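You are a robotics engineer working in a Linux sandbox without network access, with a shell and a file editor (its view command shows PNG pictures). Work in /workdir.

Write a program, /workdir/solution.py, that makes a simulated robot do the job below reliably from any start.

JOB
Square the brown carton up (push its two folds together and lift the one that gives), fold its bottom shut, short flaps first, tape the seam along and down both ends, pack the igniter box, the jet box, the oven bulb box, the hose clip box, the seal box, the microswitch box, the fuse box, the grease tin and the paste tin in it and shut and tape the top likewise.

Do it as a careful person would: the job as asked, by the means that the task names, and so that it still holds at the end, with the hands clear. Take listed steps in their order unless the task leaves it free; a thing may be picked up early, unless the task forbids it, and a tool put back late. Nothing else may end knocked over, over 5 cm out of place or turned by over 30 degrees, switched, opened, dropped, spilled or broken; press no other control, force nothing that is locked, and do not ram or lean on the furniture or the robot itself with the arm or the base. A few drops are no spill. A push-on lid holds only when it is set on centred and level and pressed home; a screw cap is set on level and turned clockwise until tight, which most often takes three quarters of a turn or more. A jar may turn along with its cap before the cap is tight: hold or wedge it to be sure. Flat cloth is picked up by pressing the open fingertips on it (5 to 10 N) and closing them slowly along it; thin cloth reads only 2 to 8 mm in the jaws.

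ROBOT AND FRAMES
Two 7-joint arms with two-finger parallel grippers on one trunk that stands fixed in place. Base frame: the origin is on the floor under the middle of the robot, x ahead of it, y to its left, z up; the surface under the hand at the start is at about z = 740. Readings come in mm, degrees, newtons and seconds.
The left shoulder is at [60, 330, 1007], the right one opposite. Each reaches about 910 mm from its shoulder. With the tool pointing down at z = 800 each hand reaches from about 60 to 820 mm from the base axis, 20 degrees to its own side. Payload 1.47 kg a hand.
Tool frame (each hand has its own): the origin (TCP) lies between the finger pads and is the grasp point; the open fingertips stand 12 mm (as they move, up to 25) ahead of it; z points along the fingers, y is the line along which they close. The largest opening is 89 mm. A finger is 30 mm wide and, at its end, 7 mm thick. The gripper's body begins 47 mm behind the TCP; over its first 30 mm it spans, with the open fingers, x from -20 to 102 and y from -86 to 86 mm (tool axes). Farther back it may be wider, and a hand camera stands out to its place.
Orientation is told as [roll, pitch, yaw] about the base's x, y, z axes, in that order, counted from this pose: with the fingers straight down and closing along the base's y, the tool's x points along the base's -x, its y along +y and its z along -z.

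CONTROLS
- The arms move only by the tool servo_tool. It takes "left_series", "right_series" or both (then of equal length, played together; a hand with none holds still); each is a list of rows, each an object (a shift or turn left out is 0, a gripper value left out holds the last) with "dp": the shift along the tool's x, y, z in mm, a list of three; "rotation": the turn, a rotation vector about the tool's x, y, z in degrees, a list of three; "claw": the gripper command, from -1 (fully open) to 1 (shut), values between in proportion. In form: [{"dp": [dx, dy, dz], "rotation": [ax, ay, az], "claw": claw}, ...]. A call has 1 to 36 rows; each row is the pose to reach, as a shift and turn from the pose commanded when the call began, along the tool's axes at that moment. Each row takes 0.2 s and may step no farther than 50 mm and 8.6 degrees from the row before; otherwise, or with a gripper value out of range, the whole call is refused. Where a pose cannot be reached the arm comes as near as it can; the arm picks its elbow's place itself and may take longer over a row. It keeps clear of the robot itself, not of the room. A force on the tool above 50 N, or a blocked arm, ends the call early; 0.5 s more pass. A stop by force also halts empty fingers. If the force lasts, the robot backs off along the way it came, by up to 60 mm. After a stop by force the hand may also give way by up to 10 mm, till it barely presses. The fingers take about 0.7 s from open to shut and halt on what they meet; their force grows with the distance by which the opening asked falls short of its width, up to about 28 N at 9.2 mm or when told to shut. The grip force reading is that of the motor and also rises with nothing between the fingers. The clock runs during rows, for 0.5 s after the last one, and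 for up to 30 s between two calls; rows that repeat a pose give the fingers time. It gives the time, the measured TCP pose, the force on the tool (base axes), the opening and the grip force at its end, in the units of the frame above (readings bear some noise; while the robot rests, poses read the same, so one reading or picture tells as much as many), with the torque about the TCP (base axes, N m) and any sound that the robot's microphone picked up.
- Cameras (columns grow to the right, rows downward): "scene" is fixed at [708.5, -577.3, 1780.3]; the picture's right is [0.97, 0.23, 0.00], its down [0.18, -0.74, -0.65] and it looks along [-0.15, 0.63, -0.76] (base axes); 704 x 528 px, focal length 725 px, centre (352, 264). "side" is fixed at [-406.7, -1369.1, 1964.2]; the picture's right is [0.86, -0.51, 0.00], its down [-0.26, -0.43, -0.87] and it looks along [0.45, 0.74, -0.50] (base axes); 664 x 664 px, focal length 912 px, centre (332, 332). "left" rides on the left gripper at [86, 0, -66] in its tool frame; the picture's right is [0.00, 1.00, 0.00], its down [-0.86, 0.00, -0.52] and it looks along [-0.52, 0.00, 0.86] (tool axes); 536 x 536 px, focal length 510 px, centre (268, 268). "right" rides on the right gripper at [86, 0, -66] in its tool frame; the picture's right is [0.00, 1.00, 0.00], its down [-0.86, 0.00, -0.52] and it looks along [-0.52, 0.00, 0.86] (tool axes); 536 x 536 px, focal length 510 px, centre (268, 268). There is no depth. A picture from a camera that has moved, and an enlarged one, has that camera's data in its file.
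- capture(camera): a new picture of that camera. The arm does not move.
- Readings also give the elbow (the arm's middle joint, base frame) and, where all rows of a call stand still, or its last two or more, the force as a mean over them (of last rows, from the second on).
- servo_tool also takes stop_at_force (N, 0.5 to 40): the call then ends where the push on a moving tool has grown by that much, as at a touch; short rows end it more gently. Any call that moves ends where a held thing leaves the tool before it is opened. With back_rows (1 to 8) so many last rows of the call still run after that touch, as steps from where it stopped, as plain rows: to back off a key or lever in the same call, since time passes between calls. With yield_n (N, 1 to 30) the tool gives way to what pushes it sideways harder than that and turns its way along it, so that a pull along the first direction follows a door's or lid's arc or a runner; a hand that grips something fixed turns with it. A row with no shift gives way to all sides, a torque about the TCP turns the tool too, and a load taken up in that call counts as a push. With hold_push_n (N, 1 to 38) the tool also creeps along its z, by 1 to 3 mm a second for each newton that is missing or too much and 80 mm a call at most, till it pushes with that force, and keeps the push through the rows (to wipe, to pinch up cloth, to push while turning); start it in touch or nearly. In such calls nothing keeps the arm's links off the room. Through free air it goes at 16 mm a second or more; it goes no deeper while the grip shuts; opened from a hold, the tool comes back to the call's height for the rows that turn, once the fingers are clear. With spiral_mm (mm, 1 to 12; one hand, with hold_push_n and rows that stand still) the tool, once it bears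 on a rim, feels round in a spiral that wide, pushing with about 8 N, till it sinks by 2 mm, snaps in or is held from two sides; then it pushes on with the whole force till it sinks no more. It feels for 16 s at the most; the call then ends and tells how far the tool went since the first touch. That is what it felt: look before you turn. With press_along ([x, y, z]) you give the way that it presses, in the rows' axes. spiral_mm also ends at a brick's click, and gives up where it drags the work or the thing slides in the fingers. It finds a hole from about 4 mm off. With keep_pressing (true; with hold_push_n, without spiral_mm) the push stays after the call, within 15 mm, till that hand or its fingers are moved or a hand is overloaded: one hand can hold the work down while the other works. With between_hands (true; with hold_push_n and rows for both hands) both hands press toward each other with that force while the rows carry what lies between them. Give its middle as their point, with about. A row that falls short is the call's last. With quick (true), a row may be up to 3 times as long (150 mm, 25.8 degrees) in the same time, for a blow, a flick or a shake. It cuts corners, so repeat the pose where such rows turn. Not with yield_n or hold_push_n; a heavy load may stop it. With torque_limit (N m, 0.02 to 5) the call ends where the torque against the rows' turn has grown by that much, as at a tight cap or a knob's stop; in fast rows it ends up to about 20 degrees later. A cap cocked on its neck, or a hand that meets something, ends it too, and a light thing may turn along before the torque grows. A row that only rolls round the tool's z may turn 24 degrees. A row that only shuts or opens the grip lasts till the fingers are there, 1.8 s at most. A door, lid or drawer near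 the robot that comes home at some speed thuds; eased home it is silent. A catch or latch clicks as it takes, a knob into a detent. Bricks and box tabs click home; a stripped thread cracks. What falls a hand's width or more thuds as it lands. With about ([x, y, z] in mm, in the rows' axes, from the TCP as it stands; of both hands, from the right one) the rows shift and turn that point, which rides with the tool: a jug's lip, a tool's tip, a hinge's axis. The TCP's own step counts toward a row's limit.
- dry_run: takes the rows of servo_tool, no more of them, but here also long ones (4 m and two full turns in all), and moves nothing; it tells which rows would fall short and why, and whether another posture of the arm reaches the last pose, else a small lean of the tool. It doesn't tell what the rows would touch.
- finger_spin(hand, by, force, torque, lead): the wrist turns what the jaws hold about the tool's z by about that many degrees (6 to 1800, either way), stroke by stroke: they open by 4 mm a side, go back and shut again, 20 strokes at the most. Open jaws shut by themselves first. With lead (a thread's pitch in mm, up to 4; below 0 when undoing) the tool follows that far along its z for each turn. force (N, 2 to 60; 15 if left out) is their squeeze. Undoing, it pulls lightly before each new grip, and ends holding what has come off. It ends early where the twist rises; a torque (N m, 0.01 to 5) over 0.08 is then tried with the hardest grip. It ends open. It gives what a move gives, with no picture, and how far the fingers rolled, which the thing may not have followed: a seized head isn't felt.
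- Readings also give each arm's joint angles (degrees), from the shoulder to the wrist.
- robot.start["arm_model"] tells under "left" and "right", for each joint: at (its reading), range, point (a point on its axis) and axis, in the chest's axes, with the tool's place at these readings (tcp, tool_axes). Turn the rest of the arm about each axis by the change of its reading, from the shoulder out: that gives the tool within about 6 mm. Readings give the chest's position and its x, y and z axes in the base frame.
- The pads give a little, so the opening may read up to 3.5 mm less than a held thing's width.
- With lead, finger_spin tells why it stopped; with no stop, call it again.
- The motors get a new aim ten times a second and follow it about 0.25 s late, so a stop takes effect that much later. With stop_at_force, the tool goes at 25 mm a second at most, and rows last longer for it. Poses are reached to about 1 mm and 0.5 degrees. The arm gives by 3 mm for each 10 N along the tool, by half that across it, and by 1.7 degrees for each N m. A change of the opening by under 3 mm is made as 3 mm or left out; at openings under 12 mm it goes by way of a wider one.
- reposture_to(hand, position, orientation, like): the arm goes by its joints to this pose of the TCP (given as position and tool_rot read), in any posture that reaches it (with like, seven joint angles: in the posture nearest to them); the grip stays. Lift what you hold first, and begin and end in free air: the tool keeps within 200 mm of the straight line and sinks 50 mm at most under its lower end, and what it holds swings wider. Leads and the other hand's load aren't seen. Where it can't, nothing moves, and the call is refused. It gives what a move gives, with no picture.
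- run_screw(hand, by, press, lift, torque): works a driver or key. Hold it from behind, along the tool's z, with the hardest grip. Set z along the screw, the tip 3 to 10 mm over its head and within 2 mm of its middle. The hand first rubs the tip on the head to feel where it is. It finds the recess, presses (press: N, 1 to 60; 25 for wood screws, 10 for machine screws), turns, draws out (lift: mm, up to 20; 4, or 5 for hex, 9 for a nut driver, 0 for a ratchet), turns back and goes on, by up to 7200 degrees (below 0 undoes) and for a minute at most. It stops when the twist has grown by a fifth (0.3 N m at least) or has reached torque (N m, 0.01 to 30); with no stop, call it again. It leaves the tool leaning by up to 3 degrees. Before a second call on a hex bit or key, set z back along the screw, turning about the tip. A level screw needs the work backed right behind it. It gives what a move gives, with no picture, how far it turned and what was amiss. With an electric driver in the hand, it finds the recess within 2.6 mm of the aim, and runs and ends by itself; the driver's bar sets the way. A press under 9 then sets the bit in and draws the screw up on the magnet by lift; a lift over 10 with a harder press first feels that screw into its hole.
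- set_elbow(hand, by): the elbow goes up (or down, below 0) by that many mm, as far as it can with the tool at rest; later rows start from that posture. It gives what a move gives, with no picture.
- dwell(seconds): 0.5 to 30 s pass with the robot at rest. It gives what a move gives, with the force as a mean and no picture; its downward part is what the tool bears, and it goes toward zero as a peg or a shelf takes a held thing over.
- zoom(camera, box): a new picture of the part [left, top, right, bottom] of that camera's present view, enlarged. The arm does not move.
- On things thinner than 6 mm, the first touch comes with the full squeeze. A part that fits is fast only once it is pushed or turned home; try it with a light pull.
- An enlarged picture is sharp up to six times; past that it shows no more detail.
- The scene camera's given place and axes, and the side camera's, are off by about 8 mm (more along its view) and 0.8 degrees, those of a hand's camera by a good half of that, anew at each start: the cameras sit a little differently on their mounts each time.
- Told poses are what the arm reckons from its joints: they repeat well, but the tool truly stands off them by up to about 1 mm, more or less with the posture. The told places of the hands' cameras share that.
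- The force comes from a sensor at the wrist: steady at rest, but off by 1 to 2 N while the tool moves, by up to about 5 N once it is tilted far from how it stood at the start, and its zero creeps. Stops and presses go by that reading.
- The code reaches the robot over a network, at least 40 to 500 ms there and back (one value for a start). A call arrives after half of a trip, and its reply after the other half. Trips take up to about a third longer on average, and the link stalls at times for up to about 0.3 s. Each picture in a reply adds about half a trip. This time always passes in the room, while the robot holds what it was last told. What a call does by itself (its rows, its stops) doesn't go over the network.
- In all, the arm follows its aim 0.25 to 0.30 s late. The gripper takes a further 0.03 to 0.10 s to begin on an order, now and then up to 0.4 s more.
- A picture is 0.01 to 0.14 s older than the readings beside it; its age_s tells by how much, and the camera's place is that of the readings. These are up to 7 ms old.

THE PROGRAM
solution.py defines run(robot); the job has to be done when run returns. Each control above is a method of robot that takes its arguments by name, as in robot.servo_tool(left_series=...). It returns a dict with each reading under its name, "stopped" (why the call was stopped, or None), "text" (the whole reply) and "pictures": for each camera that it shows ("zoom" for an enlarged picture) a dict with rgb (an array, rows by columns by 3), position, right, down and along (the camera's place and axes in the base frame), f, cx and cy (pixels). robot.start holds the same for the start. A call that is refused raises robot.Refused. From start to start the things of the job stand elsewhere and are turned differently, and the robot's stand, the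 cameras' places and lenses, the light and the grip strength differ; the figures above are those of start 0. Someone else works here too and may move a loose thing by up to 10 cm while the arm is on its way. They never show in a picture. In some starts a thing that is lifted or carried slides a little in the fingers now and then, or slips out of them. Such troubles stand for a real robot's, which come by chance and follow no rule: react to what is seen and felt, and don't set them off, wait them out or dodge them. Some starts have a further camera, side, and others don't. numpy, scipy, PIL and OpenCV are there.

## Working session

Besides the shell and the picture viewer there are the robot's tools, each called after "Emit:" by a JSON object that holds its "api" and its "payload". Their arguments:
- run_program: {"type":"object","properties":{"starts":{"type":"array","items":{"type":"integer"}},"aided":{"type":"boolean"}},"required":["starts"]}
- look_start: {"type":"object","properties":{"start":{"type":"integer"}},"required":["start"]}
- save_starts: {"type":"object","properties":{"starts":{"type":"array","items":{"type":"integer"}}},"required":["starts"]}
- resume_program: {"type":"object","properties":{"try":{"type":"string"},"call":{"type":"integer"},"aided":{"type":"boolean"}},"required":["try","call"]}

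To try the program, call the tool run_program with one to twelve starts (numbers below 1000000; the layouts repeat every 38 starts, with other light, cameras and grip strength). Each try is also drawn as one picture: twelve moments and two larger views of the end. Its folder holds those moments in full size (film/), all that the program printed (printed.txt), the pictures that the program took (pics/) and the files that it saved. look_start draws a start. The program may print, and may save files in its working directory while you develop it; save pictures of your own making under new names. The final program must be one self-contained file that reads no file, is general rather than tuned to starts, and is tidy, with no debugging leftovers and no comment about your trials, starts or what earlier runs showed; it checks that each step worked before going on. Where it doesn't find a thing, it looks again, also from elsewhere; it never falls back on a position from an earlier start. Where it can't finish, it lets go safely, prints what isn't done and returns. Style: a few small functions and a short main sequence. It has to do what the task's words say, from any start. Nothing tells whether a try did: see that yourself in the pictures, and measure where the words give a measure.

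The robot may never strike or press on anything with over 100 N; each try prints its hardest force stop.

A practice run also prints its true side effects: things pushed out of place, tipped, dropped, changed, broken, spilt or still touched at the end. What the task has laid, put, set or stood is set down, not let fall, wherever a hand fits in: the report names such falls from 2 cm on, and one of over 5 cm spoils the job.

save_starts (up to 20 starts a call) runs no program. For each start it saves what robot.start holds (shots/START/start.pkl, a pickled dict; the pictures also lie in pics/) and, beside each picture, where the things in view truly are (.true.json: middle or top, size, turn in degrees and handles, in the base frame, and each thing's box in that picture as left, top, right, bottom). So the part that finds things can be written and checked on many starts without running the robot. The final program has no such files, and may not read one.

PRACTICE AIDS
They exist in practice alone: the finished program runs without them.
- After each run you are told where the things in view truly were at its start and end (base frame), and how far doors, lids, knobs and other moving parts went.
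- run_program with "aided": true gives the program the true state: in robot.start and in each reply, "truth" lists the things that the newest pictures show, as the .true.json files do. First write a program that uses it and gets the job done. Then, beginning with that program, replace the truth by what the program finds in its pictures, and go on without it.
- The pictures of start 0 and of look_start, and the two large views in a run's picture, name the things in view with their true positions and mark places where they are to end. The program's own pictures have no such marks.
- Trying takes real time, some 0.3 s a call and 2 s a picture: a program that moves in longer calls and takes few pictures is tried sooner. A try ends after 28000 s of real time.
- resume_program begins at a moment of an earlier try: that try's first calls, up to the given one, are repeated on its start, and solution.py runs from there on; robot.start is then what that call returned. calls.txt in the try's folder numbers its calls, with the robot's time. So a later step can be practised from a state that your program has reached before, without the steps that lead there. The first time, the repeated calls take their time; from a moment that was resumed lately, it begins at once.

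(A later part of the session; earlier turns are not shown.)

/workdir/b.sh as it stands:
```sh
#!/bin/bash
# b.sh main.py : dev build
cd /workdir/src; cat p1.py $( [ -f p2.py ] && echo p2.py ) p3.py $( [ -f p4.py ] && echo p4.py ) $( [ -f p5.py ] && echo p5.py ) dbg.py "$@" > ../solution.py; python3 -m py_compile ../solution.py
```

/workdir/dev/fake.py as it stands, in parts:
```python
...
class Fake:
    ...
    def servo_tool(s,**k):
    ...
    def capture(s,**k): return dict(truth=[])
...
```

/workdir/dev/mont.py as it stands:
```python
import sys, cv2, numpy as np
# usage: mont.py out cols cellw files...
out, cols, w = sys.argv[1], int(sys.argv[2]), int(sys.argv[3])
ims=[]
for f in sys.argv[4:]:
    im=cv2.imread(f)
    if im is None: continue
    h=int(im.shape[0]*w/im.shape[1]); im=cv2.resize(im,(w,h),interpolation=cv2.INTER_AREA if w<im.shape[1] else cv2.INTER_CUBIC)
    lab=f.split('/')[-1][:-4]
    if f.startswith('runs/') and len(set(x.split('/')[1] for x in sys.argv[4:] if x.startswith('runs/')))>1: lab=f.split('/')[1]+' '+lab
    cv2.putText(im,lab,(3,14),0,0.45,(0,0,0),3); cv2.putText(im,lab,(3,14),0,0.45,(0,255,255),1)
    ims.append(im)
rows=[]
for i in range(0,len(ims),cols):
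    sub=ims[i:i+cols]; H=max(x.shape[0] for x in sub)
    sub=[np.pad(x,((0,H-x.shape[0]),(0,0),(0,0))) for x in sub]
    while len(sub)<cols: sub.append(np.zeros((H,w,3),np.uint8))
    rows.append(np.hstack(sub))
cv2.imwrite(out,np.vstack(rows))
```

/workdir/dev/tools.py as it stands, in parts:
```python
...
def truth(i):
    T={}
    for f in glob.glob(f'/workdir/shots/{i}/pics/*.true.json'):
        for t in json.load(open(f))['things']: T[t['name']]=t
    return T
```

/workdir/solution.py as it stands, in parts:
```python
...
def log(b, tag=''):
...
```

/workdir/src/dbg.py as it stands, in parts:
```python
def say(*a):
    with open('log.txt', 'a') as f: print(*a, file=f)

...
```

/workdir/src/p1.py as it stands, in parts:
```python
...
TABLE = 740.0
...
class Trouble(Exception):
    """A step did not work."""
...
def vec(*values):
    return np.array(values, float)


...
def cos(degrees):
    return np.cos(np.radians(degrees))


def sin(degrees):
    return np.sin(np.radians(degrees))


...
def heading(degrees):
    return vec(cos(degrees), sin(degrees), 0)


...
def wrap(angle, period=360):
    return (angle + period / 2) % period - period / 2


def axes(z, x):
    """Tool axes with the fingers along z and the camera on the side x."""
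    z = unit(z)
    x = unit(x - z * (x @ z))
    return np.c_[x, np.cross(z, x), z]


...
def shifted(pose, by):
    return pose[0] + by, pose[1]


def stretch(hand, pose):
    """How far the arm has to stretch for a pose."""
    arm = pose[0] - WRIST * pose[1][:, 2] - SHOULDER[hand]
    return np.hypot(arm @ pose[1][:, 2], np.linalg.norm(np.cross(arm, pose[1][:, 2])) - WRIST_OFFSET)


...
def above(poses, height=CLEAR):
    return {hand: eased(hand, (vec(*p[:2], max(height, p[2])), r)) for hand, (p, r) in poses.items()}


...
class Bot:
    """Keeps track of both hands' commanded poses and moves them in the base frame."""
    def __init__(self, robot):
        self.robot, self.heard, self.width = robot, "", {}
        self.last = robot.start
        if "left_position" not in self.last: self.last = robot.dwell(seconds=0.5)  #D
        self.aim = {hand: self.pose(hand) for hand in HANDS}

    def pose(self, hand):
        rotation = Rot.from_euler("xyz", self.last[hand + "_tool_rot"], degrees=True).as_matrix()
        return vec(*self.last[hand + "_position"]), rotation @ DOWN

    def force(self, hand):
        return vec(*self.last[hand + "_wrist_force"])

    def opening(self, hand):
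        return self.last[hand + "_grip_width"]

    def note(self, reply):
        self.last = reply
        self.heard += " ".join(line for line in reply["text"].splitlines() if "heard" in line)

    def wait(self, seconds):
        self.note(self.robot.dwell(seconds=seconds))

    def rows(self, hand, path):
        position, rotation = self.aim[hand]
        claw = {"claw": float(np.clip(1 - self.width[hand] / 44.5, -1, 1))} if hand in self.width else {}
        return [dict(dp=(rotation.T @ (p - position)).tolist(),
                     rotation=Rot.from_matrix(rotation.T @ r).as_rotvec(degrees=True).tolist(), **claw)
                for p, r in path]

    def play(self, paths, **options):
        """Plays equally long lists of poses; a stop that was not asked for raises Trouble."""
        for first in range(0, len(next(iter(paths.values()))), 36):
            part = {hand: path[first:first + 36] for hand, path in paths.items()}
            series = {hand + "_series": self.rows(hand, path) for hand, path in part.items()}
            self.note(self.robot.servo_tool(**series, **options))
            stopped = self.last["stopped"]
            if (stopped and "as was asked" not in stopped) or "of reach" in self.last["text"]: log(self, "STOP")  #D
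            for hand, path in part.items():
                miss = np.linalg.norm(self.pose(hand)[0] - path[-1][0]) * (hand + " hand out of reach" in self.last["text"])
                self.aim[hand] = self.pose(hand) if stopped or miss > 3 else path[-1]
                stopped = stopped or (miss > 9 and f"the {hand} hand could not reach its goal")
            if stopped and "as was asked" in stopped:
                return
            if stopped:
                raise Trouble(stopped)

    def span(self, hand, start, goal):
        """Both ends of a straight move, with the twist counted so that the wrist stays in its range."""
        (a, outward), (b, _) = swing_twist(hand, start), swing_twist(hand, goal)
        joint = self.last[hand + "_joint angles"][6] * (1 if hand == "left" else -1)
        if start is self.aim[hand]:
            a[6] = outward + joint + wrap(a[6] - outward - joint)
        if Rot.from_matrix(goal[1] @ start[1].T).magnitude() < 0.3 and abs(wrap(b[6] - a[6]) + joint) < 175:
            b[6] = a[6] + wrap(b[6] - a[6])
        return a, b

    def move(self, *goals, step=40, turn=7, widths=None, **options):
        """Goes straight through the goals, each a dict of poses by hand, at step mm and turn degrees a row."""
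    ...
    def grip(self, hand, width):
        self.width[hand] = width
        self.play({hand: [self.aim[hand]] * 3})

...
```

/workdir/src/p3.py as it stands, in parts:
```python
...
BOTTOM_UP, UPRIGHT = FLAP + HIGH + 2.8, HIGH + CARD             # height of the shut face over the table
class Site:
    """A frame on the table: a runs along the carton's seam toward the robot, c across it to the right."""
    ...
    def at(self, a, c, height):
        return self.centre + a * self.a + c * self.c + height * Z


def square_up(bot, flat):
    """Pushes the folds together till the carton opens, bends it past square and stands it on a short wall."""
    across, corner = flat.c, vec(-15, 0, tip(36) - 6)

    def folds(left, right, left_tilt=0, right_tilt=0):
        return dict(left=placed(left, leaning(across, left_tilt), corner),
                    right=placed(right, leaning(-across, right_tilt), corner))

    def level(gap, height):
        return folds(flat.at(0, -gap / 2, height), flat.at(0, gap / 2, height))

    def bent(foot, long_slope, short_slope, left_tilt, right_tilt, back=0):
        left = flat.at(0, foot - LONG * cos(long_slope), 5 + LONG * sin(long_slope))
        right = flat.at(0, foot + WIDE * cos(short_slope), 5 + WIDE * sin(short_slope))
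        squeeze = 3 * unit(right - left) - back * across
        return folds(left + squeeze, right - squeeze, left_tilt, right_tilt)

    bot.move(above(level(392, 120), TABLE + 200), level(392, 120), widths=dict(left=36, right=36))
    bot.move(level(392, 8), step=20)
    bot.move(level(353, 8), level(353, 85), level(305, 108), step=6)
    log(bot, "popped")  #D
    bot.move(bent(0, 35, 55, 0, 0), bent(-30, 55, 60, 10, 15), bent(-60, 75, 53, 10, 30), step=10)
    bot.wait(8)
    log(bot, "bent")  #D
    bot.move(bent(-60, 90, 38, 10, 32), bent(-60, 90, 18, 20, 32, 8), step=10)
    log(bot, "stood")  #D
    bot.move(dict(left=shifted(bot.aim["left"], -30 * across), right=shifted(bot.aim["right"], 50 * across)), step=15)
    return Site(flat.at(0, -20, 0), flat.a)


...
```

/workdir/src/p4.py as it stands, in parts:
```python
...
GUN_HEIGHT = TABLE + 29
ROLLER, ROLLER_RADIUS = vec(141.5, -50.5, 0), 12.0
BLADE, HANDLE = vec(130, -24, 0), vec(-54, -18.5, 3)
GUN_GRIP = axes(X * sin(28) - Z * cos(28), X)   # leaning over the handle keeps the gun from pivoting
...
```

Emit:
{"api": "run_program", "payload": {"starts": [20], "aided": true}}

```text
start 20: the program crashed; ended at 18 s after 7 calls; force stops 0; side effects: spare fuses is still touched; picture: runs/029_start20/film.png
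truly, at the start (base frame, mm): brown carton middle [624.0, 95.0, 742.0], turned -90.0 degrees; igniter box middle [515.0, 336.0, 758.0], turned 148.0 degrees; brown carton inside top [579.0, 95.0, 818.0], turned -90.0 degrees; jet box middle [499.0, 263.0, 754.0], turned -4.0 degrees; oven bulb box middle [602.0, 360.0, 757.0], turned -93.0 degrees; hose clip box middle [704.0, 252.0, 756.0], turned 81.0 degrees; seal box middle [703.0, 393.0, 753.0], turned 108.0 degrees; microswitch box middle [820.0, 202.0, 755.0], turned -143.0 degrees; fuse box middle [599.0, 241.0, 752.0], turned 95.0 degrees; grease tin middle [811.0, 301.0, 756.0], turned -47.0 degrees; paste tin middle [824.0, 108.0, 756.0], turned 46.0 degrees; brown carton back bottom flap middle [535.0, -55.0, 751.0], turned to 0.0 degrees (shut 90.0, open 0.0); brown carton right bottom flap middle [539.0, -90.0, 744.0], turned to -0.0 degrees (shut 90.0, open 0.0); brown carton back wall middle [624.0, -55.0, 751.0], turned to 178.0 degrees (shut 90.0, open 0.0); brown carton right wall middle [624.0, -90.0, 744.0], turned to 2.0 degrees (shut 90.0, open 0.0); brown carton left bottom flap middle [539.0, 130.0, 748.0], turned to 0.0 degrees (shut 90.0, open 0.0)
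truly, at the end (base frame, mm): brown carton middle [626.0, 95.0, 742.0], turned -90.0 degrees; igniter box middle [515.0, 336.0, 758.0], turned 148.0 degrees; brown carton inside top [581.0, 95.0, 819.0], turned -90.0 degrees; jet box middle [499.0, 263.0, 754.0], turned -4.0 degrees; oven bulb box middle [602.0, 360.0, 757.0], turned -93.0 degrees; hose clip box middle [704.0, 252.0, 756.0], turned 81.0 degrees; seal box middle [703.0, 393.0, 753.0], turned 108.0 degrees; microswitch box middle [820.0, 202.0, 755.0], turned -143.0 degrees; fuse box middle [605.0, 232.0, 752.0], turned 91.0 degrees; grease tin middle [811.0, 301.0, 756.0], turned -47.0 degrees; paste tin middle [824.0, 108.0, 756.0], turned 46.0 degrees; brown carton left wall middle [626.0, 130.0, 748.0], turned to 2.0 degrees (shut 90.0, open 0.0); brown carton right wall middle [625.0, -90.0, 744.0], turned to 2.0 degrees (shut 90.0, open 0.0); red tape gun middle [638.0, -285.0, 769.0], turned 0.0 degrees; brown carton left bottom flap middle [541.0, 131.0, 748.0], turned to -0.1 degrees (shut 90.0, open 0.0); brown carton back wall middle [625.0, -55.0, 751.0], turned to 178.0 degrees (shut 90.0, open 0.0)
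truly, parts that move: brown carton back bottom flap turns from 90 (shut) to 0 (open) degrees: 0 at the start, 0 to 0 on the way, 0 at the end; brown carton right bottom flap turns from 90 (shut) to 0 (open) degrees: -0 at the start, -0 to -0 on the way, -0 at the end; brown carton back wall turns from 90 (shut) to 0 (open) degrees: 178 at the start, 178 to 178 on the way, 178 at the end; brown carton right wall turns from 90 (shut) to 0 (open) degrees: 2 at the start, 2 to 2 on the way, 2 at the end; brown carton left bottom flap turns from 90 (shut) to 0 (open) degrees: 0 at the start, -0.1 to 0 on the way, -0.1 at the end; brown carton front bottom flap turns from 90 (shut) to 0 (open) degrees: 0 at the start, 0 to 0 on the way, 0 at the end; brown carton left wall turns from 90 (shut) to 0 (open) degrees: 2 at the start, 2 to 2 on the way, 2 at the end; brown carton left top flap turns from 90 (shut) to 0 (open) degrees: 0 at the start, 0 to 0 on the way, 0 at the end
Traceback (most recent call last):
  File "solution.py", line 561, in run
    box = square_up(bot, flat)
  File "solution.py", line 265, in square_up
    bot.move(level(353, 8), level(353, 85), level(305, 108), step=6)
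    ~~~~~~~~^^^^^^^^^^^^^^^^^^^^^^^^^^^^^^^^^^^^^^^^^^^^^^^^^^^^^^^^
  File "solution.py", line 186, in move
    self.play(paths, **options)
    ~~~~~~~~~^^^^^^^^^^^^^^^^^^
  File "solution.py", line 162, in play
    raise Trouble(stopped)
<run_path>.Trouble: stopped in row 8 (left hand): the held thing left the tool; the commanded pose is now the measured one
```

```bash
cd /workdir; cut -c1-210 runs/029_start20/log.txt
```

```text
#18 STOP F 1,0,2 | -0,0,0 left_wall=2 right_wall=2 back_wall=178 ERR-l[2, -11, 18]/1 ERR-r[0, 12, 16]/1 (626, 95, 742, -90, 0) stopped in row 8 (left hand): the held thing left the tool; the commanded pose is n
```

```bash
cd /workdir; ls runs/029_start20/film | tr '\n' ' '; cat > /tmp/a.py <<'E'
import sys; sys.path.insert(0,'/workdir/dev')
from tools import *
from shapely.geometry import Polygon
E
cat > /tmp/a.py <<'E'
import sys; sys.path.insert(0,'/workdir/dev')
from tools import *
def outline(t):
    w,l,h=t['size']; y=np.radians(t['yaw']); ax=np.array([np.cos(y),np.sin(y)]); ay=np.array([-ax[1],ax[0]])
    if t['name'].endswith('tin'): return np.array([t['centre'][:2]+22*np.array([np.cos(a),np.sin(a)]) for a in np.linspace(0,6.28,40)])
    k=np.linspace(-.5,.5,15); return np.array([t['centre'][:2]+w*a*ax+l*b*ay for a in k for b in k])
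for i in range(38):
    T=truth(i); c=T.get('brown carton'); its=[t for k,t in T.items() if k.endswith(('box','tin'))]
    O={t['name']:outline(t) for t in its}; s=''
    if c:
        y=np.radians(c['yaw']); e=np.array([np.cos(y),np.sin(y)]); n=np.array([-e[1],e[0]]); F=c['centre'][:2]-110*e
        P=np.vstack(list(O.values()))-F; m=np.abs(P@n)<35; s=f"fold {(-P@e)[m].min() if m.any() else 999:.0f}"
    room=[]
    for t in its:
        if t['name'].endswith('tin'): continue
        y=np.radians(t['yaw']); ax=np.array([np.cos(y),np.sin(y)]); ay=np.array([-ax[1],ax[0]])
        P=np.vstack([v for k,v in O.items() if k!=t['name']])-t['centre'][:2]; m=np.abs(P@ax)<17
        if m.any(): room.append(round(np.abs(P@ay)[m].min()-t['size'][1]/2))
    print(i,s,sorted(room)[:2],end=' | ')
E
python3 /tmp/a.py; python3 dev/mont.py v/m.png 2 520 $(ls runs/029_start20/film/* | tail -n 2)
```

```text
00_0s.png 01_0s.png 02_8s.png 03_8s.png 04_8s.png 05_8s.png 06_13s.png 07_13s.png 08_13s.png 09_13s.png 10_18s.png 11_18s.png 0 fold 63 [58, 68] | 1 fold 7 [17, 25] | 2  [22, 24] | 3 fold 39 [26, 81] | 4  [44, 46] | 5 fold 72 [29, 29] | 6 fold 32 [30, 33] | 7 fold 28 [31, 67] | 8 fold 84 [25, 36] | 9 fold 36 [54, 60] | 10 fold 999 [33, 37] | 11 fold 75 [38, 43] | 12 fold 87 [34, 38] | 13 fold 174 [33, 40] | 14 fold 24 [31, 39] | 15 fold 150 [17, 23] | 16 fold 92 [22, 32] | 17 fold 82 [31, 57] | 18 fold 52 [37, 37] | 19 fold 68 [31, 47] | 20 fold 17 [15, 20] | 21 fold 24 [46, 58] | 22 fold 57 [50, 59] | 23 fold 18 [24, 51] | 24 fold 50 [31, 41] | 25 fold 70 [24, 25] | 26 fold 51 [16, 62] | 27 fold 54 [26, 48] | 28  [57, 59] | 29 fold 98 [23, 45] | 30 fold 80 [32, 36] | 31 fold 75 [24, 38] | 32 fold 62 [25, 37] | 33 fold 79 [31, 32] | 34  [40, 75] | 35 fold 25 [33, 36] | 36 fold 53 [28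, 36] | 37 fold 70 [30, 46] | 
```

View /workdir/v/m.png

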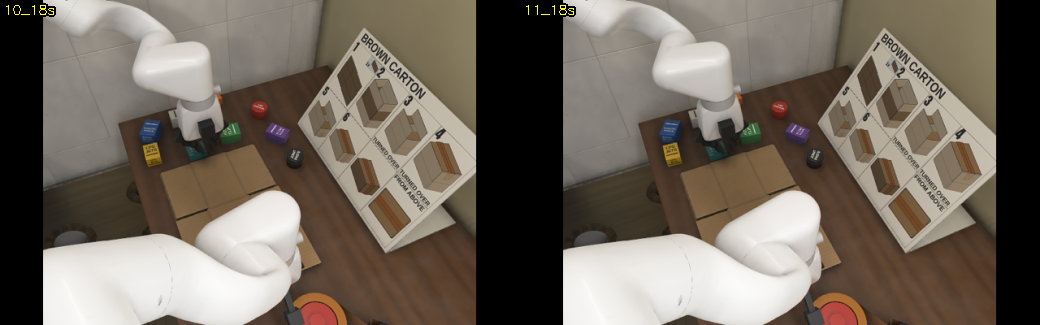

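```bash
cd /workdir/src; python3 - <<'E'
s=open('p1.py').read()
a=s.index("    def play(self"); b=s.index("    def span(")
s=s[:a]+'''    def play(self, paths, **options):
        """Plays equally long lists of poses. Returns at a touch that was asked for; other stops raise Trouble."""
        first, count = 0, len(next(iter(paths.values())))
        while first < count:
            part = {hand: path[first:first + 36] for hand, path in paths.items()}
            self.note(self.robot.servo_tool(**{hand + "_series": self.rows(hand, part[hand]) for hand in part}, **options))
            stopped = self.last["stopped"]
            if (stopped and "as was asked" not in stopped) or "of reach" in self.last["text"]: log(self, "STOP")  #D
            for hand, path in part.items():
                miss = np.linalg.norm(self.pose(hand)[0] - path[-1][0]) * (hand + " hand out of reach" in self.last["text"])
                self.aim[hand] = self.pose(hand) if stopped or miss > 3 else path[-1]
                stopped = stopped or (miss > 9 and f"the {hand} hand could not reach its goal")
            if not stopped:
                first += 36
            elif "as was asked" in stopped:
                return
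            elif "left the tool" in stopped and not any(hand + " hand" in stopped for hand in self.carrying):
                first += int(np.argmin([sum(apart(self.aim[hand], part[hand][row]) for hand in part)
                                        for row in range(min(36, count - first))]))
            else:
                raise Trouble(stopped)

'''+s[b:]
s=s.replace('''self.robot, self.heard, self.width = robot, "", {}''','''self.robot, self.heard, self.width, self.carrying = robot, "", {}, set()''')
s=s.replace('''def stretch(hand''','''def apart(one, other):
    """How far two poses differ, in mm plus five for each degree."""
    return np.linalg.norm(one[0] - other[0]) + 5 * np.degrees(Rot.from_matrix(one[1].T @ other[1]).magnitude())


def stretch(hand''')
open('p1.py','w').write(s)
s=open('p3.py').read()
s=s.replace('''    bot.move(above(level(392, 120), TABLE + 200), level(392, 120), widths=dict(left=36, right=36))
    bot.move(level(392, 8), step=20)
''','''    bot.move(above(level(320, 0), TABLE + 200), level(320, 70), widths=dict(left=36, right=36))
    bot.move(level(320, 24), level(382, 24), step=6)        # outward first: that makes room for the fingers
    bot.move(level(382, 8), step=4)
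    log(bot, "at folds")  #D
''')
open('p3.py','w').write(s)
E
cd ..; ./b.sh m2.py
```

```text
(no output)
```

Emit:
{"api": "run_program", "payload": {"starts": [20], "aided": true}}

```text
start 20: the program crashed; ended at 284 s after 116 calls; force stops 0; side effects: spares carton is still touched; spares carton back is still touched; spares carton back top is still touched; spares carton front top is still touched; picture: runs/030_start20/film.png
truly, at the start (base frame, mm): brown carton middle [624.0, 95.0, 742.0], turned -90.0 degrees; igniter box middle [515.0, 336.0, 758.0], turned 148.0 degrees; brown carton inside top [579.0, 95.0, 818.0], turned -90.0 degrees; jet box middle [499.0, 263.0, 754.0], turned -4.0 degrees; oven bulb box middle [602.0, 360.0, 757.0], turned -93.0 degrees; hose clip box middle [704.0, 252.0, 756.0], turned 81.0 degrees; seal box middle [703.0, 393.0, 753.0], turned 108.0 degrees; microswitch box middle [820.0, 202.0, 755.0], turned -143.0 degrees; fuse box middle [599.0, 241.0, 752.0], turned 95.0 degrees; grease tin middle [811.0, 301.0, 756.0], turned -47.0 degrees; paste tin middle [824.0, 108.0, 756.0], turned 46.0 degrees; brown carton back bottom flap middle [535.0, -55.0, 751.0], turned to 0.0 degrees (shut 90.0, open 0.0); brown carton right bottom flap middle [539.0, -90.0, 744.0], turned to -0.0 degrees (shut 90.0, open 0.0); brown carton back wall middle [624.0, -55.0, 751.0], turned to 178.0 degrees (shut 90.0, open 0.0); brown carton right wall middle [624.0, -90.0, 744.0], turned to 2.0 degrees (shut 90.0, open 0.0); brown carton left bottom flap middle [539.0, 130.0, 748.0], turned to 0.0 degrees (shut 90.0, open 0.0)
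truly, at the end (base frame, mm): brown carton middle [651.0, 171.0, 946.0], turned 173.0 degrees; igniter box middle [515.0, 336.0, 758.0], turned 148.0 degrees; brown carton inside top [664.0, 88.0, 976.0], turned 173.0 degrees; jet box middle [499.0, 263.0, 754.0], turned -4.0 degrees; oven bulb box middle [602.0, 360.0, 757.0], turned -93.0 degrees; hose clip box middle [704.0, 252.0, 756.0], turned 81.0 degrees; seal box middle [703.0, 393.0, 753.0], turned 108.0 degrees; microswitch box middle [820.0, 202.0, 755.0], turned -143.0 degrees; fuse box middle [598.0, 258.0, 752.0], turned 94.0 degrees; grease tin middle [811.0, 301.0, 756.0], turned -47.0 degrees; paste tin middle [824.0, 108.0, 756.0], turned 46.0 degrees; brown carton back wall middle [619.0, 21.0, 940.0], turned to 92.6 degrees (shut 90.0, open 0.0); brown carton front top flap middle [598.0, 184.0, 876.0], turned to 0.9 degrees (shut 90.0, open 0.0); brown carton back top flap middle [566.0, 35.0, 870.0], turned to 0.1 degrees (shut 90.0, open 0.0); brown carton back bottom flap middle [669.0, 39.0, 999.0], turned to 53.1 degrees (shut 90.0, open 0.0); brown carton front bottom flap middle [692.0, 131.0, 1004.0], turned to 47.5 degrees (shut 90.0, open 0.0)
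truly, parts that move: brown carton back bottom flap turns from 90 (shut) to 0 (open) degrees: 0 at the start, 0 to 90.4 on the way, 53.1 at the end; brown carton right bottom flap turns from 90 (shut) to 0 (open) degrees: -0 at the start, -0 to 153.3 on the way, 91 at the end; brown carton back wall turns from 90 (shut) to 0 (open) degrees: 178 at the start, 45.6 to 178 on the way, 92.6 at the end; brown carton right wall turns from 90 (shut) to 0 (open) degrees: 2 at the start, 2 to 134.4 on the way, 87.4 at the end; brown carton left bottom flap turns from 90 (shut) to 0 (open) degrees: 0 at the start, 0 to 152.2 on the way, 90.7 at the end; brown carton front bottom flap turns from 90 (shut) to 0 (open) degrees: 0 at the start, 0 to 90.4 on the way, 47.5 at the end; brown carton left wall turns from 90 (shut) to 0 (open) degrees: 2 at the start, 2 to 134.4 on the way, 90.1 at the end; brown carton left top flap turns from 90 (shut) to 0 (open) degrees: 0 at the start, 0 to 0.1 on the way, 0.1 at the end
Traceback (most recent call last):
  File "solution.py", line 580, in run
    tumble(bot, box, (0, BOTTOM_UP - 66), site, (-20, HALF_LONG))
    ~~~~~~^^^^^^^^^^^^^^^^^^^^^^^^^^^^^^^^^^^^^^^^^^^^^^^^^^^^^^^
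  File "solution.py", line 309, in tumble
    bot.move(*path, clasp(last + 15 * Z, end.c, roll - 90, -6), step=15)
    ~~~~~~~~^^^^^^^^^^^^^^^^^^^^^^^^^^^^^^^^^^^^^^^^^^^^^^^^^^^^^^^^^^^^
  File "solution.py", line 196, in move
    self.play(paths, **options)
    ~~~~~~~~~^^^^^^^^^^^^^^^^^^
  File "solution.py", line 172, in play
    raise Trouble(stopped)
<run_path>.Trouble: the right hand could not reach its goal
```

```bash
cd /workdir; cut -c1-210 runs/030_start20/log.txt
```

```text
#19 at folds F -0,0,-0 | 0,-0,0 left_wall=2 right_wall=2 (624, 95, 742, -90, 0)
#24 popped F -0,4,0 | -0,-3,0 left_wall=71 right_wall=71 back_wall=109 (624, 75, 792, -90, 27)
#37 bent F 0,1,0 | -1,-0,-1 left_wall=134 right_wall=134 back_wall=46 (624, 97, 846, -91, 72)
#40 stood F 0,0,0 | -1,1,1 back_wall=83 left_wall=97 (622, 94, 853, 90, 97)
squared site [622.  27.] off a,c,yaw [ 2. 13.  0.] z 854.0 854.0
#53 clasped 65 F -0,7,0 | -2,-7,2  ERR-l[1, 6, 0]/1 ERR-r[2, -7, -1]/0 (623, 104, 853, -94, 90)
#60 rolled F 3,9,-0 | -3,-8,0  ERR-l[2, 7, -1]/0 ERR-r[2, -7, -1]/0 (600, 114, 878, 165, 89)
#62 down F 2,10,3 | -3,-9,3  ERR-l[2, 7, 2]/0 ERR-r[2, -6, 1]/0 (600, 114, 866, 165, 90)
bottom up site [580.  38.] off a,c,yaw [-1.8  1.1  0.3] z 866.0 866.0
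#95 short F 2,-1,2 | -2,1,2 right_b=153 left_b=152 (602, 111, 866, 164, 90)
#100 short rest F -0,0,-0 | -0,0,-0 left_b=91 right_b=91 (601, 111, 866, 164, 90)
short site [578.  38.] off a,c,yaw [ 0.7  1.2 -2.4] z 866.0 866.0
#118 long 30 F 2,7,3 | -4,-6,4 back_b=25 front_b=23 right_b=91 left_b=91 ERR-l[2, 6, 2]/0 (602, 111, 866, 164, 90)
#126 long F 1,6,11 | -3,-5,11 front_b=88 back_b=88 left_b=91 right_b=91 ERR-l[3, 4, 8]/1 ERR-r[1, -2, 8]/1 (602, 112, 866, 164, 90)
#128 long rest F 0,0,-0 | -0,0,0 front_b=50 back_b=50 right_b=91 left_b=91 (602, 111, 866, 164, 90)
long site [580.  37.] off a,c,yaw [-1.6  0.   0.5] z 866.0 866.0
#147 gun 22.0 27.7 F 0,0,-0 | -0,0,-4 back_b=50 (602, 111, 866, 164, 90)
#157 held F -4,2,17 | -0,-0,-4 right_b=91 back_b=90 front_b=90 ERR-l[2, -2, 11]/1 (602, 110, 866, 164, 90)
#171 free F -4,2,17 | -1,1,-4 right_b=91 back_b=90 front_b=90 ERR-l[2, -2, 11]/1 (602, 110, 866, 164, 90)
#174   press 4.4 F -4,2,17 | 3,-0,-4 right_b=91 back_b=90 front_b=90 ERR-l[2, -2, 11]/1 (602, 110, 866, 164, 90)
#175   press 6.4 F -4,1,17 | 4,-1,-4 right_b=91 back_b=90 front_b=90 ERR-l[2, -2, 11]/1 (602, 110, 866, 164, 90)
#177 far top F -4,2,17 | 3,-0,-4 right_b=91 back_b=90 front_b=90 ERR-l[2, -2, 11]/1 (602, 110, 866, 164, 90)
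#182 on top F -3,1,16 | -0,1,4 right_b=91 back_b=90 front_b=90 ERR-l[2, -2, 11]/1 (602, 110, 866, 164, 90)
#188 left off F -0,-0,0 | -1,1,4 front_b=90 right_b=91 back_b=53 (609, 127, 866, 154, 90)
#197 middle F 0,-0,-0 | -0,1,4 front_b=90 right_b=91 back_b=53 (609, 127, 866, 154, 90)
#201 near F 0,-0,-0 | -0,0,5 front_b=90 right_b=91 back_b=53 (609, 127, 866, 154, 90)
#213 held F -1,4,14 | -2,-0,5 front_b=90 left_b=91 back_b=88 ERR-l[1, 1, 11]/0 (611, 89, 866, 145, 90)
#217 round F 2,1,11 | -3,2,-3 left_b=91 front_b=90 back_b=88 ERR-l[2, -1, 9]/1 (612, 90, 866, 145, 90)
#218   press 4.4 F 2,1,11 | -4,3,-4 left_b=91 front_b=90 back_b=88 ERR-l[2, 0, 9]/1 (613, 90, 866, 145, 90)
#219   press 7.1 F 3,1,11 | -5,3,-3 left_b=91 front_b=90 back_b=88 ERR-l[2, 0, 9]/1 (613, 91, 866, 145, 90)
#220   press 8.8 F 3,1,11 | -5,4,-4 left_b=91 front_b=90 back_b=88 ERR-l[2, -1, 9]/1 (613, 90, 866, 145, 90)
#221   press 10.2 F 4,1,10 | -7,4,-3 left_b=91 front_b=90 back_b=88 ERR-l[2, -1, 9]/1 (613, 90, 866, 145, 90)
#224 deep F 4,1,6 | -14,6,22 front_b=90 left_b=91 back_b=90 ERR-r[-7, 11, 19]/7 (633, 91, 866, 142, 90)
#226 cut 46 F 2,-2,6 | -5,3,-2 front_b=90 left_b=91 back_b=90 right_b=91 (632, 87, 866, 143, 90)
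#227 cut 42 F 2,-2,6 | -7,4,0 front_b=90 left_b=91 back_b=90 right_b=91 (633, 87, 866, 143, 90)
#228 cut 38 F 3,-2,6 | -8,5,1 front_b=90 left_b=91 back_b=90 right_b=91 ERR-r[-3, 5, 2]/1 (633, 87, 866, 143, 90)
#230 cut 34 F 2,-2,6 | -7,5,1 front_b=90 back_b=90 left_b=91 right_b=91 (637, 84, 866, 143, 90)
#232 cut 30 F 2,-2,6 | -8,6,3 front_b=90 back_b=90 left_b=91 right_b=91 ERR-r[-4, 6, 3]/2 (638, 84, 866, 143, 90)
#235 off F 2,-2,6 | -1,1,-4 front_b=90 back_b=90 left_b=91 right_b=91 (637, 84, 866, 143, 90)
taped site [642. 139.] off a,c,yaw [ -30.8 -115.6    4.9] z 866.0 866.0
#281 clasped 71 F 2,7,-0 | -3,-7,1 back_b=53 front_b=48 right_b=91 ERR-l[1, 7, 0]/1 (659, 215, 868, 171, 90)
#284 STOP F 2,11,-0 | -3,-11,-0 back_wall=93 back_b=53 front_b=48 ERR-l[-12, -36, 87]/40 ERR-r[-16, -47, 83]/34 (651, 171, 947, 173, 94) right hand out of reach, approached as far as the arm can: row 14 (row 14
```

```bash
cd /workdir; ls runs/030_start20/film | tr '\n' ' '; grep -n "" runs/030_start20/calls.txt | sed -n '52,72p' | cut -c1-110; python3 dev/mont.py v/m.png 2 640 $(ls runs/030_start20/film/* | sed -n '7,10p')
```

```text
00_0s.png 01_19s.png 02_45s.png 03_67s.png 04_81s.png 05_101s.png 06_118s.png 07_135s.png 08_167s.png 09_212s.png 10_255s.png 11_284s.png 52:52 142.8 s servo_tool
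53:53 144.6 s servo_tool
54:54 147.0 s servo_tool
55:55 149.9 s servo_tool
56:56 152.9 s servo_tool
57:57 154.5 s servo_tool
58:58 155.5 s servo_tool
59:59 156.4 s servo_tool
60:60 157.4 s servo_tool
61:61 159.4 s servo_tool
62:62 167.4 s servo_tool
63:63 169.5 s servo_tool
64:64 170.8 s dwell
65:65 172.6 s servo_tool
66:66 173.7 s servo_tool
67:67 174.6 s servo_tool
68:68 177.4 s servo_tool
69:69 181.9 s servo_tool
70:70 183.7 s servo_tool
71:71 186.0 s servo_tool
72:72 187.8 s servo_tool
```

View /workdir/v/m.png

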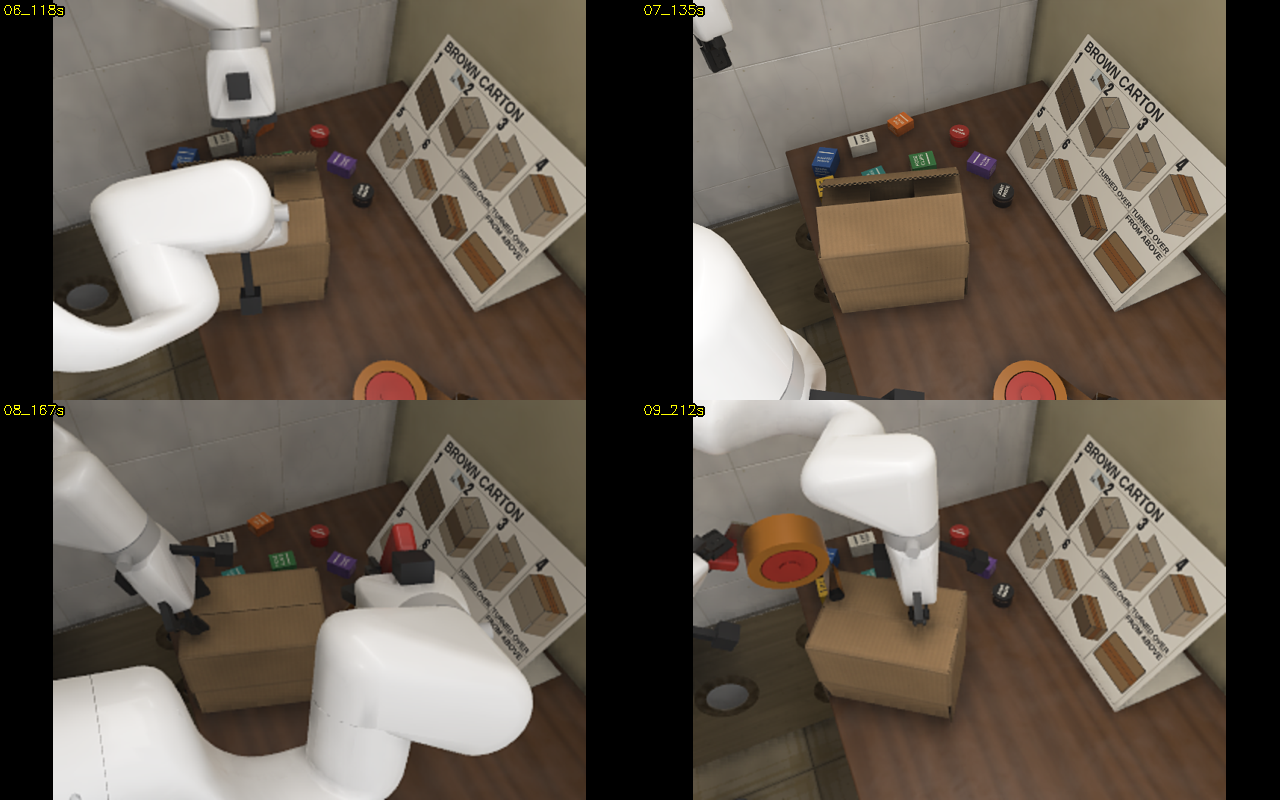

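```bash
cd /workdir/src; cat > m3.py <<'E'
def hub(bot, tag):
    pic = bot.robot.capture(camera='right')['pictures']['right']
    hsv = cv2.cvtColor(pic['rgb'], cv2.COLOR_RGB2HSV).astype(int)
    m = ((np.abs(wrap(hsv[..., 0], 180)) < 5) & (hsv[..., 1] > 130)).astype(np.uint8)
    n, lab, st, ce = cv2.connectedComponentsWithStats(cv2.morphologyEx(m, cv2.MORPH_OPEN, np.ones((5, 5))))
    say(tag, [(np.round(ce[i]).tolist(), int(st[i, 4])) for i in range(1, n) if st[i, 4] > 2000], bot.last['right_torque'], bot.opening('right'), bot.last['right_grasp_force'])
def run(robot):
    bot = Bot(robot); pose = bot.aim['right']
    hub(bot, 'open')
    bot.grip('right', 0); hub(bot, 'shut')
    bot.move(dict(right=shifted(pose, 60 * Z)), step=8); hub(bot, 'lifted')
    bot.wait(10); hub(bot, 'waited')
    bot.move(dict(right=shifted(pose, 200 * Z)), step=25); hub(bot, 'high')
    box = Site(vec(580, 37), heading(164)); top = BOTTOM_UP
    def roller(a, height, pitch, c=0):
        forward = -Z * cos(pitch) - box.a * sin(pitch)
        gun = np.c_[forward, np.cross(box.c, forward), box.c]
        return dict(right=(box.at(a, c, top + height) + gun @ (HANDLE - ROLLER), gun @ GUN_GRIP))
    bot.move(roller(-140, -10, 0, 150), step=25, turn=5); hub(bot, 'turned')
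    bot.move(roller(-140, -10, 0), roller(-140, -55, 0), step=25, turn=5); hub(bot, 'there')
E
cd ..; ./b.sh m3.py
```

```text
(no output)
```

Emit:
{"api": "resume_program", "payload": {"try": "030_start20", "call": 52, "aided": true}}

```text
start 20: the program ran to its end; ended at 172 s after 13 calls; force stops 0; side effects: tape gun is still touched; picture: runs/031_start20/film.png
truly, at the start (base frame, mm): brown carton middle [624.0, 95.0, 742.0], turned -90.0 degrees; igniter box middle [515.0, 336.0, 758.0], turned 148.0 degrees; brown carton inside top [579.0, 95.0, 818.0], turned -90.0 degrees; jet box middle [499.0, 263.0, 754.0], turned -4.0 degrees; oven bulb box middle [602.0, 360.0, 757.0], turned -93.0 degrees; hose clip box middle [704.0, 252.0, 756.0], turned 81.0 degrees; seal box middle [703.0, 393.0, 753.0], turned 108.0 degrees; microswitch box middle [820.0, 202.0, 755.0], turned -143.0 degrees; fuse box middle [599.0, 241.0, 752.0], turned 95.0 degrees; grease tin middle [811.0, 301.0, 756.0], turned -47.0 degrees; paste tin middle [824.0, 108.0, 756.0], turned 46.0 degrees; brown carton back bottom flap middle [535.0, -55.0, 751.0], turned to 0.0 degrees (shut 90.0, open 0.0); brown carton right bottom flap middle [539.0, -90.0, 744.0], turned to -0.0 degrees (shut 90.0, open 0.0); brown carton back wall middle [624.0, -55.0, 751.0], turned to 178.0 degrees (shut 90.0, open 0.0); brown carton right wall middle [624.0, -90.0, 744.0], turned to 2.0 degrees (shut 90.0, open 0.0); brown carton left bottom flap middle [539.0, 130.0, 748.0], turned to 0.0 degrees (shut 90.0, open 0.0)
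truly, at the end (base frame, mm): brown carton middle [602.0, 111.0, 866.0], turned 164.0 degrees; igniter box middle [515.0, 336.0, 758.0], turned 148.0 degrees; brown carton inside top [581.0, 37.0, 911.0], turned 164.0 degrees; jet box middle [499.0, 263.0, 754.0], turned -4.0 degrees; oven bulb box middle [602.0, 360.0, 757.0], turned -93.0 degrees; hose clip box middle [704.0, 252.0, 756.0], turned 81.0 degrees; seal box middle [703.0, 393.0, 753.0], turned 108.0 degrees; microswitch box middle [820.0, 202.0, 755.0], turned -143.0 degrees; fuse box middle [598.0, 258.0, 752.0], turned 94.0 degrees; grease tin middle [811.0, 301.0, 756.0], turned -47.0 degrees; paste tin middle [824.0, 108.0, 756.0], turned 46.0 degrees; red tape gun middle [764.0, -5.0, 1003.0], turned 75.0 degrees; brown carton left bottom flap middle [651.0, 17.0, 913.0], turned to 90.7 degrees (shut 90.0, open 0.0); brown carton left wall middle [687.0, 6.0, 866.0], turned to 89.1 degrees (shut 90.0, open 0.0); brown carton front bottom flap middle [594.0, 83.0, 942.0], turned to 49.5 degrees (shut 90.0, open 0.0); brown carton back bottom flap middle [566.0, -9.0, 942.0], turned to 49.7 degrees (shut 90.0, open 0.0)
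truly, parts that move: brown carton back bottom flap turns from 90 (shut) to 0 (open) degrees: 0 at the start, 0 to 88.3 on the way, 49.7 at the end; brown carton right bottom flap turns from 90 (shut) to 0 (open) degrees: -0 at the start, -0 to 153.3 on the way, 91.1 at the end; brown carton back wall turns from 90 (shut) to 0 (open) degrees: 178 at the start, 45.6 to 178 on the way, 90.9 at the end; brown carton right wall turns from 90 (shut) to 0 (open) degrees: 2 at the start, 2 to 134.4 on the way, 89.1 at the end; brown carton left bottom flap turns from 90 (shut) to 0 (open) degrees: 0 at the start, 0 to 152.2 on the way, 90.7 at the end; brown carton front bottom flap turns from 90 (shut) to 0 (open) degrees: 0 at the start, 0 to 88.4 on the way, 49.5 at the end; brown carton left wall turns from 90 (shut) to 0 (open) degrees: 2 at the start, 2 to 134.4 on the way, 89.1 at the end; brown carton left top flap turns from 90 (shut) to 0 (open) degrees: 0 at the start, 0 to 0.1 on the way, 0.1 at the end
```

```bash
cd /workdir; cut -c1-210 runs/031_start20/log.txt; python3 dev/mont.py v/m.png 4 330 $(ls runs/031_start20/pics/*right.png | tail -n 7)
```

```text
open [([141.0, 97.0], 59321), ([267.0, 445.0], 21633)] [0.04, -0.01, 0.0] 60.0 0.1
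shut [([143.0, 97.0], 60019), ([273.0, 445.0], 21840)] [0.06, -0.17, 0.01] 22.0 27.5
lifted [([145.0, 76.0], 46203), ([268.0, 401.0], 18797)] [-0.05, 0.33, 0.01] 22.0 28.0
waited [([145.0, 76.0], 46154), ([268.0, 402.0], 18763)] [-0.03, 0.33, 0.02] 22.0 28.2
high [([146.0, 76.0], 46232), ([488.0, 97.0], 2488), ([267.0, 400.0], 18061)] [-0.04, 0.33, 0.01] 22.0 28.1
turned [([145.0, 76.0], 46029), ([270.0, 426.0], 25535)] [-0.16, 0.06, -0.22] 22.0 28.3
there [([145.0, 76.0], 45839), ([271.0, 425.0], 24869)] [-0.25, 0.1, -0.2] 22.0 27.9
```

View /workdir/v/m.png

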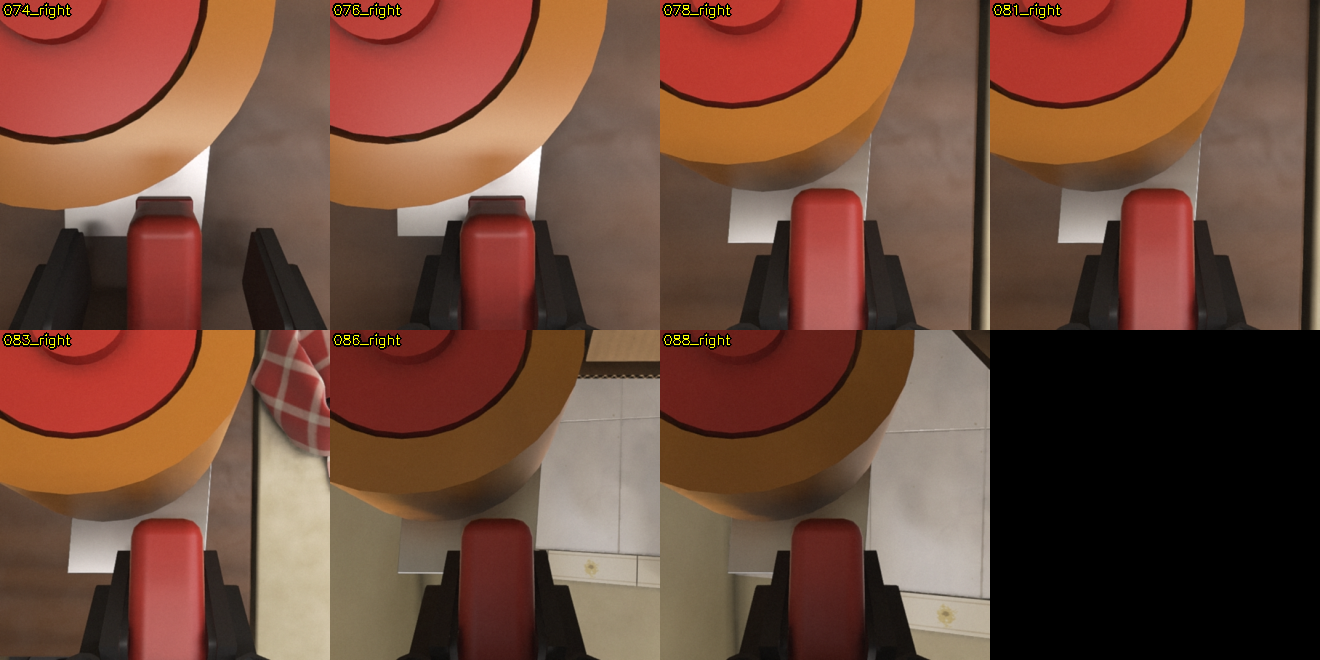

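```bash
cd /workdir/src; python3 - <<'E'
s=open('m3.py').read()
s=s[:s.index('def run')]+'''def run(robot):
    bot = Bot(robot); G = vec(638, -285, GUN_HEIGHT)
    for lam, x in ((50, -56), (45, -56), (41, -56), (45, -62)):
        R = axes(X * sin(lam) - Z * cos(lam), X); pose = G + vec(x, -18.5, 3), R
        bot.move(dict(right=shifted(pose, 28 * Z)), step=10, widths=dict(right=40))
        bot.move(dict(right=pose), step=1.5, stop_at_force=1.2)
        say(lam, x, 'z', bot.pose('right')[0][2] - GUN_HEIGHT, bot.last['stopped'] is not None, bot.force('right'), bot.last['right_torque'])
        pose = bot.aim['right']
        bot.grip('right', 0); hub(bot, 'shut')
        bot.move(dict(right=shifted(pose, 60 * Z)), step=8); hub(bot, 'lifted')
        bot.move(dict(right=pose), step=4); bot.grip('right', 40)
'''
open('m3.py','w').write(s)
E
cd ..; ./b.sh m3.py
```

```text
(no output)
```

Emit:
{"api": "resume_program", "payload": {"try": "030_start20", "call": 52, "aided": true}}

```text
start 20: the program ran to its end; ended at 208 s after 32 calls; force stops 0; side effects: none; picture: runs/032_start20/film.png
truly, at the start (base frame, mm): brown carton middle [624.0, 95.0, 742.0], turned -90.0 degrees; igniter box middle [515.0, 336.0, 758.0], turned 148.0 degrees; brown carton inside top [579.0, 95.0, 818.0], turned -90.0 degrees; jet box middle [499.0, 263.0, 754.0], turned -4.0 degrees; oven bulb box middle [602.0, 360.0, 757.0], turned -93.0 degrees; hose clip box middle [704.0, 252.0, 756.0], turned 81.0 degrees; seal box middle [703.0, 393.0, 753.0], turned 108.0 degrees; microswitch box middle [820.0, 202.0, 755.0], turned -143.0 degrees; fuse box middle [599.0, 241.0, 752.0], turned 95.0 degrees; grease tin middle [811.0, 301.0, 756.0],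 turned -47.0 degrees; paste tin middle [824.0, 108.0, 756.0], turned 46.0 degrees; brown carton back bottom flap middle [535.0, -55.0, 751.0], turned to 0.0 degrees (shut 90.0, open 0.0); brown carton right bottom flap middle [539.0, -90.0, 744.0], turned to -0.0 degrees (shut 90.0, open 0.0); brown carton back wall middle [624.0, -55.0, 751.0], turned to 178.0 degrees (shut 90.0, open 0.0); brown carton right wall middle [624.0, -90.0, 744.0], turned to 2.0 degrees (shut 90.0, open 0.0); brown carton left bottom flap middle [539.0, 130.0, 748.0], turned to 0.0 degrees (shut 90.0, open 0.0)
truly, at the end (base frame, mm): brown carton middle [602.0, 111.0, 866.0], turned 164.0 degrees; igniter box middle [515.0, 336.0, 758.0], turned 148.0 degrees; jet box middle [499.0, 263.0, 754.0], turned -4.0 degrees; oven bulb box middle [602.0, 360.0, 757.0], turned -93.0 degrees; hose clip box middle [704.0, 252.0, 756.0], turned 81.0 degrees; seal box middle [703.0, 393.0, 753.0], turned 108.0 degrees; microswitch box middle [820.0, 202.0, 755.0], turned -143.0 degrees; fuse box middle [598.0, 258.0, 752.0], turned 94.0 degrees; grease tin middle [811.0, 301.0, 756.0], turned -47.0 degrees; paste tin middle [824.0, 108.0, 756.0], turned 46.0 degrees; red tape gun middle [637.0, -285.0, 769.0], turned 0.0 degrees; checked tea towel middle [755.0, -480.0, 761.0], its own corners [[611.0, -480.0, 741.0], [767.0, -544.0, 741.0], [853.0, -416.0, 741.0], [718.0, -437.0, 744.0]], 22% lying open; brown carton back top flap middle [558.0, -37.0, 778.0], turned to 0.2 degrees (shut 90.0, open 0.0); brown carton back wall middle [558.0, -37.0, 866.0], turned to 90.9 degrees (shut 90.0, open 0.0); brown carton right bottom flap middle [509.0, 57.0, 913.0], turned to 91.1 degrees (shut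 90.0, open 0.0); brown carton front bottom flap middle [594.0, 83.0, 942.0], turned to 49.5 degrees (shut 90.0, open 0.0)
truly, parts that move: brown carton back bottom flap turns from 90 (shut) to 0 (open) degrees: 0 at the start, 0 to 49.7 on the way, 49.7 at the end; brown carton right bottom flap turns from 90 (shut) to 0 (open) degrees: -0 at the start, -0 to 91.1 on the way, 91.1 at the end; brown carton back wall turns from 90 (shut) to 0 (open) degrees: 178 at the start, 90.9 to 178 on the way, 90.9 at the end; brown carton right wall turns from 90 (shut) to 0 (open) degrees: 2 at the start, 2 to 2 on the way, 2 at the end; brown carton left bottom flap turns from 90 (shut) to 0 (open) degrees: 0 at the start, 0 to 0 on the way, 0 at the end; brown carton back top flap turns from 90 (shut) to 0 (open) degrees: 0.2 at the start, 0.2 to 0.2 on the way, 0.2 at the end; brown carton front bottom flap turns from 90 (shut) to 0 (open) degrees: 49.5 at the start, 49.5 to 49.5 on the way, 49.5 at the end
```

```bash
cd /workdir; cut -c1-210 runs/032_start20/log.txt; python3 dev/mont.py v/m.png 4 300 $(ls runs/032_start20/pics/*right.png | tail -n 8)
```

```text
50 -56 z 5.7999999999999545 True [-0.2 -0.4  0.2] [0.04, 0.0, 0.02]
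shut [([149.0, 87.0], 52588), ([268.0, 413.0], 11288)] [0.15, 0.23, 0.04] 22.0 27.7
lifted [([149.0, 87.0], 52598), ([513.0, 27.0], 2205), ([504.0, 103.0], 3601), ([267.0, 427.0], 12344)] [-0.06, 0.33, 0.03] 22.0 27.6
45 -56 z 2.6000000000000227 False [-0.3 -0.3  0.4] [0.03, 0.02, 0.02]
shut [([148.0, 85.0], 51899), ([270.0, 445.0], 18096)] [0.07, 0.25, 0.07] 22.0 27.8
lifted [([148.0, 85.0], 51925), ([511.0, 71.0], 3290), ([270.0, 446.0], 17794)] [-0.03, 0.33, 0.04] 22.0 27.9
41 -56 z 3.6000000000000227 False [-0.2 -0.3  0.4] [0.03, 0.02, 0.03]
shut [([146.0, 85.0], 52319), ([271.0, 441.0], 21240)] [0.04, 0.25, 0.06] 22.0 27.9
lifted [([146.0, 85.0], 52353), ([516.0, 43.0], 2808), ([271.0, 442.0], 20983)] [-0.03, 0.33, 0.04] 22.0 27.9
45 -62 z 3.7000000000000455 False [-0.3 -0.4  0.2] [0.04, 0.0, 0.02]
shut [([146.0, 73.0], 44008), ([269.0, 435.0], 18695)] [0.09, 0.12, 0.07] 22.0 28.1
lifted [([146.0, 73.0], 44078), ([510.0, 56.0], 3402), ([269.0, 437.0], 18473)] [-0.04, 0.35, 0.02] 22.0 27.8
```

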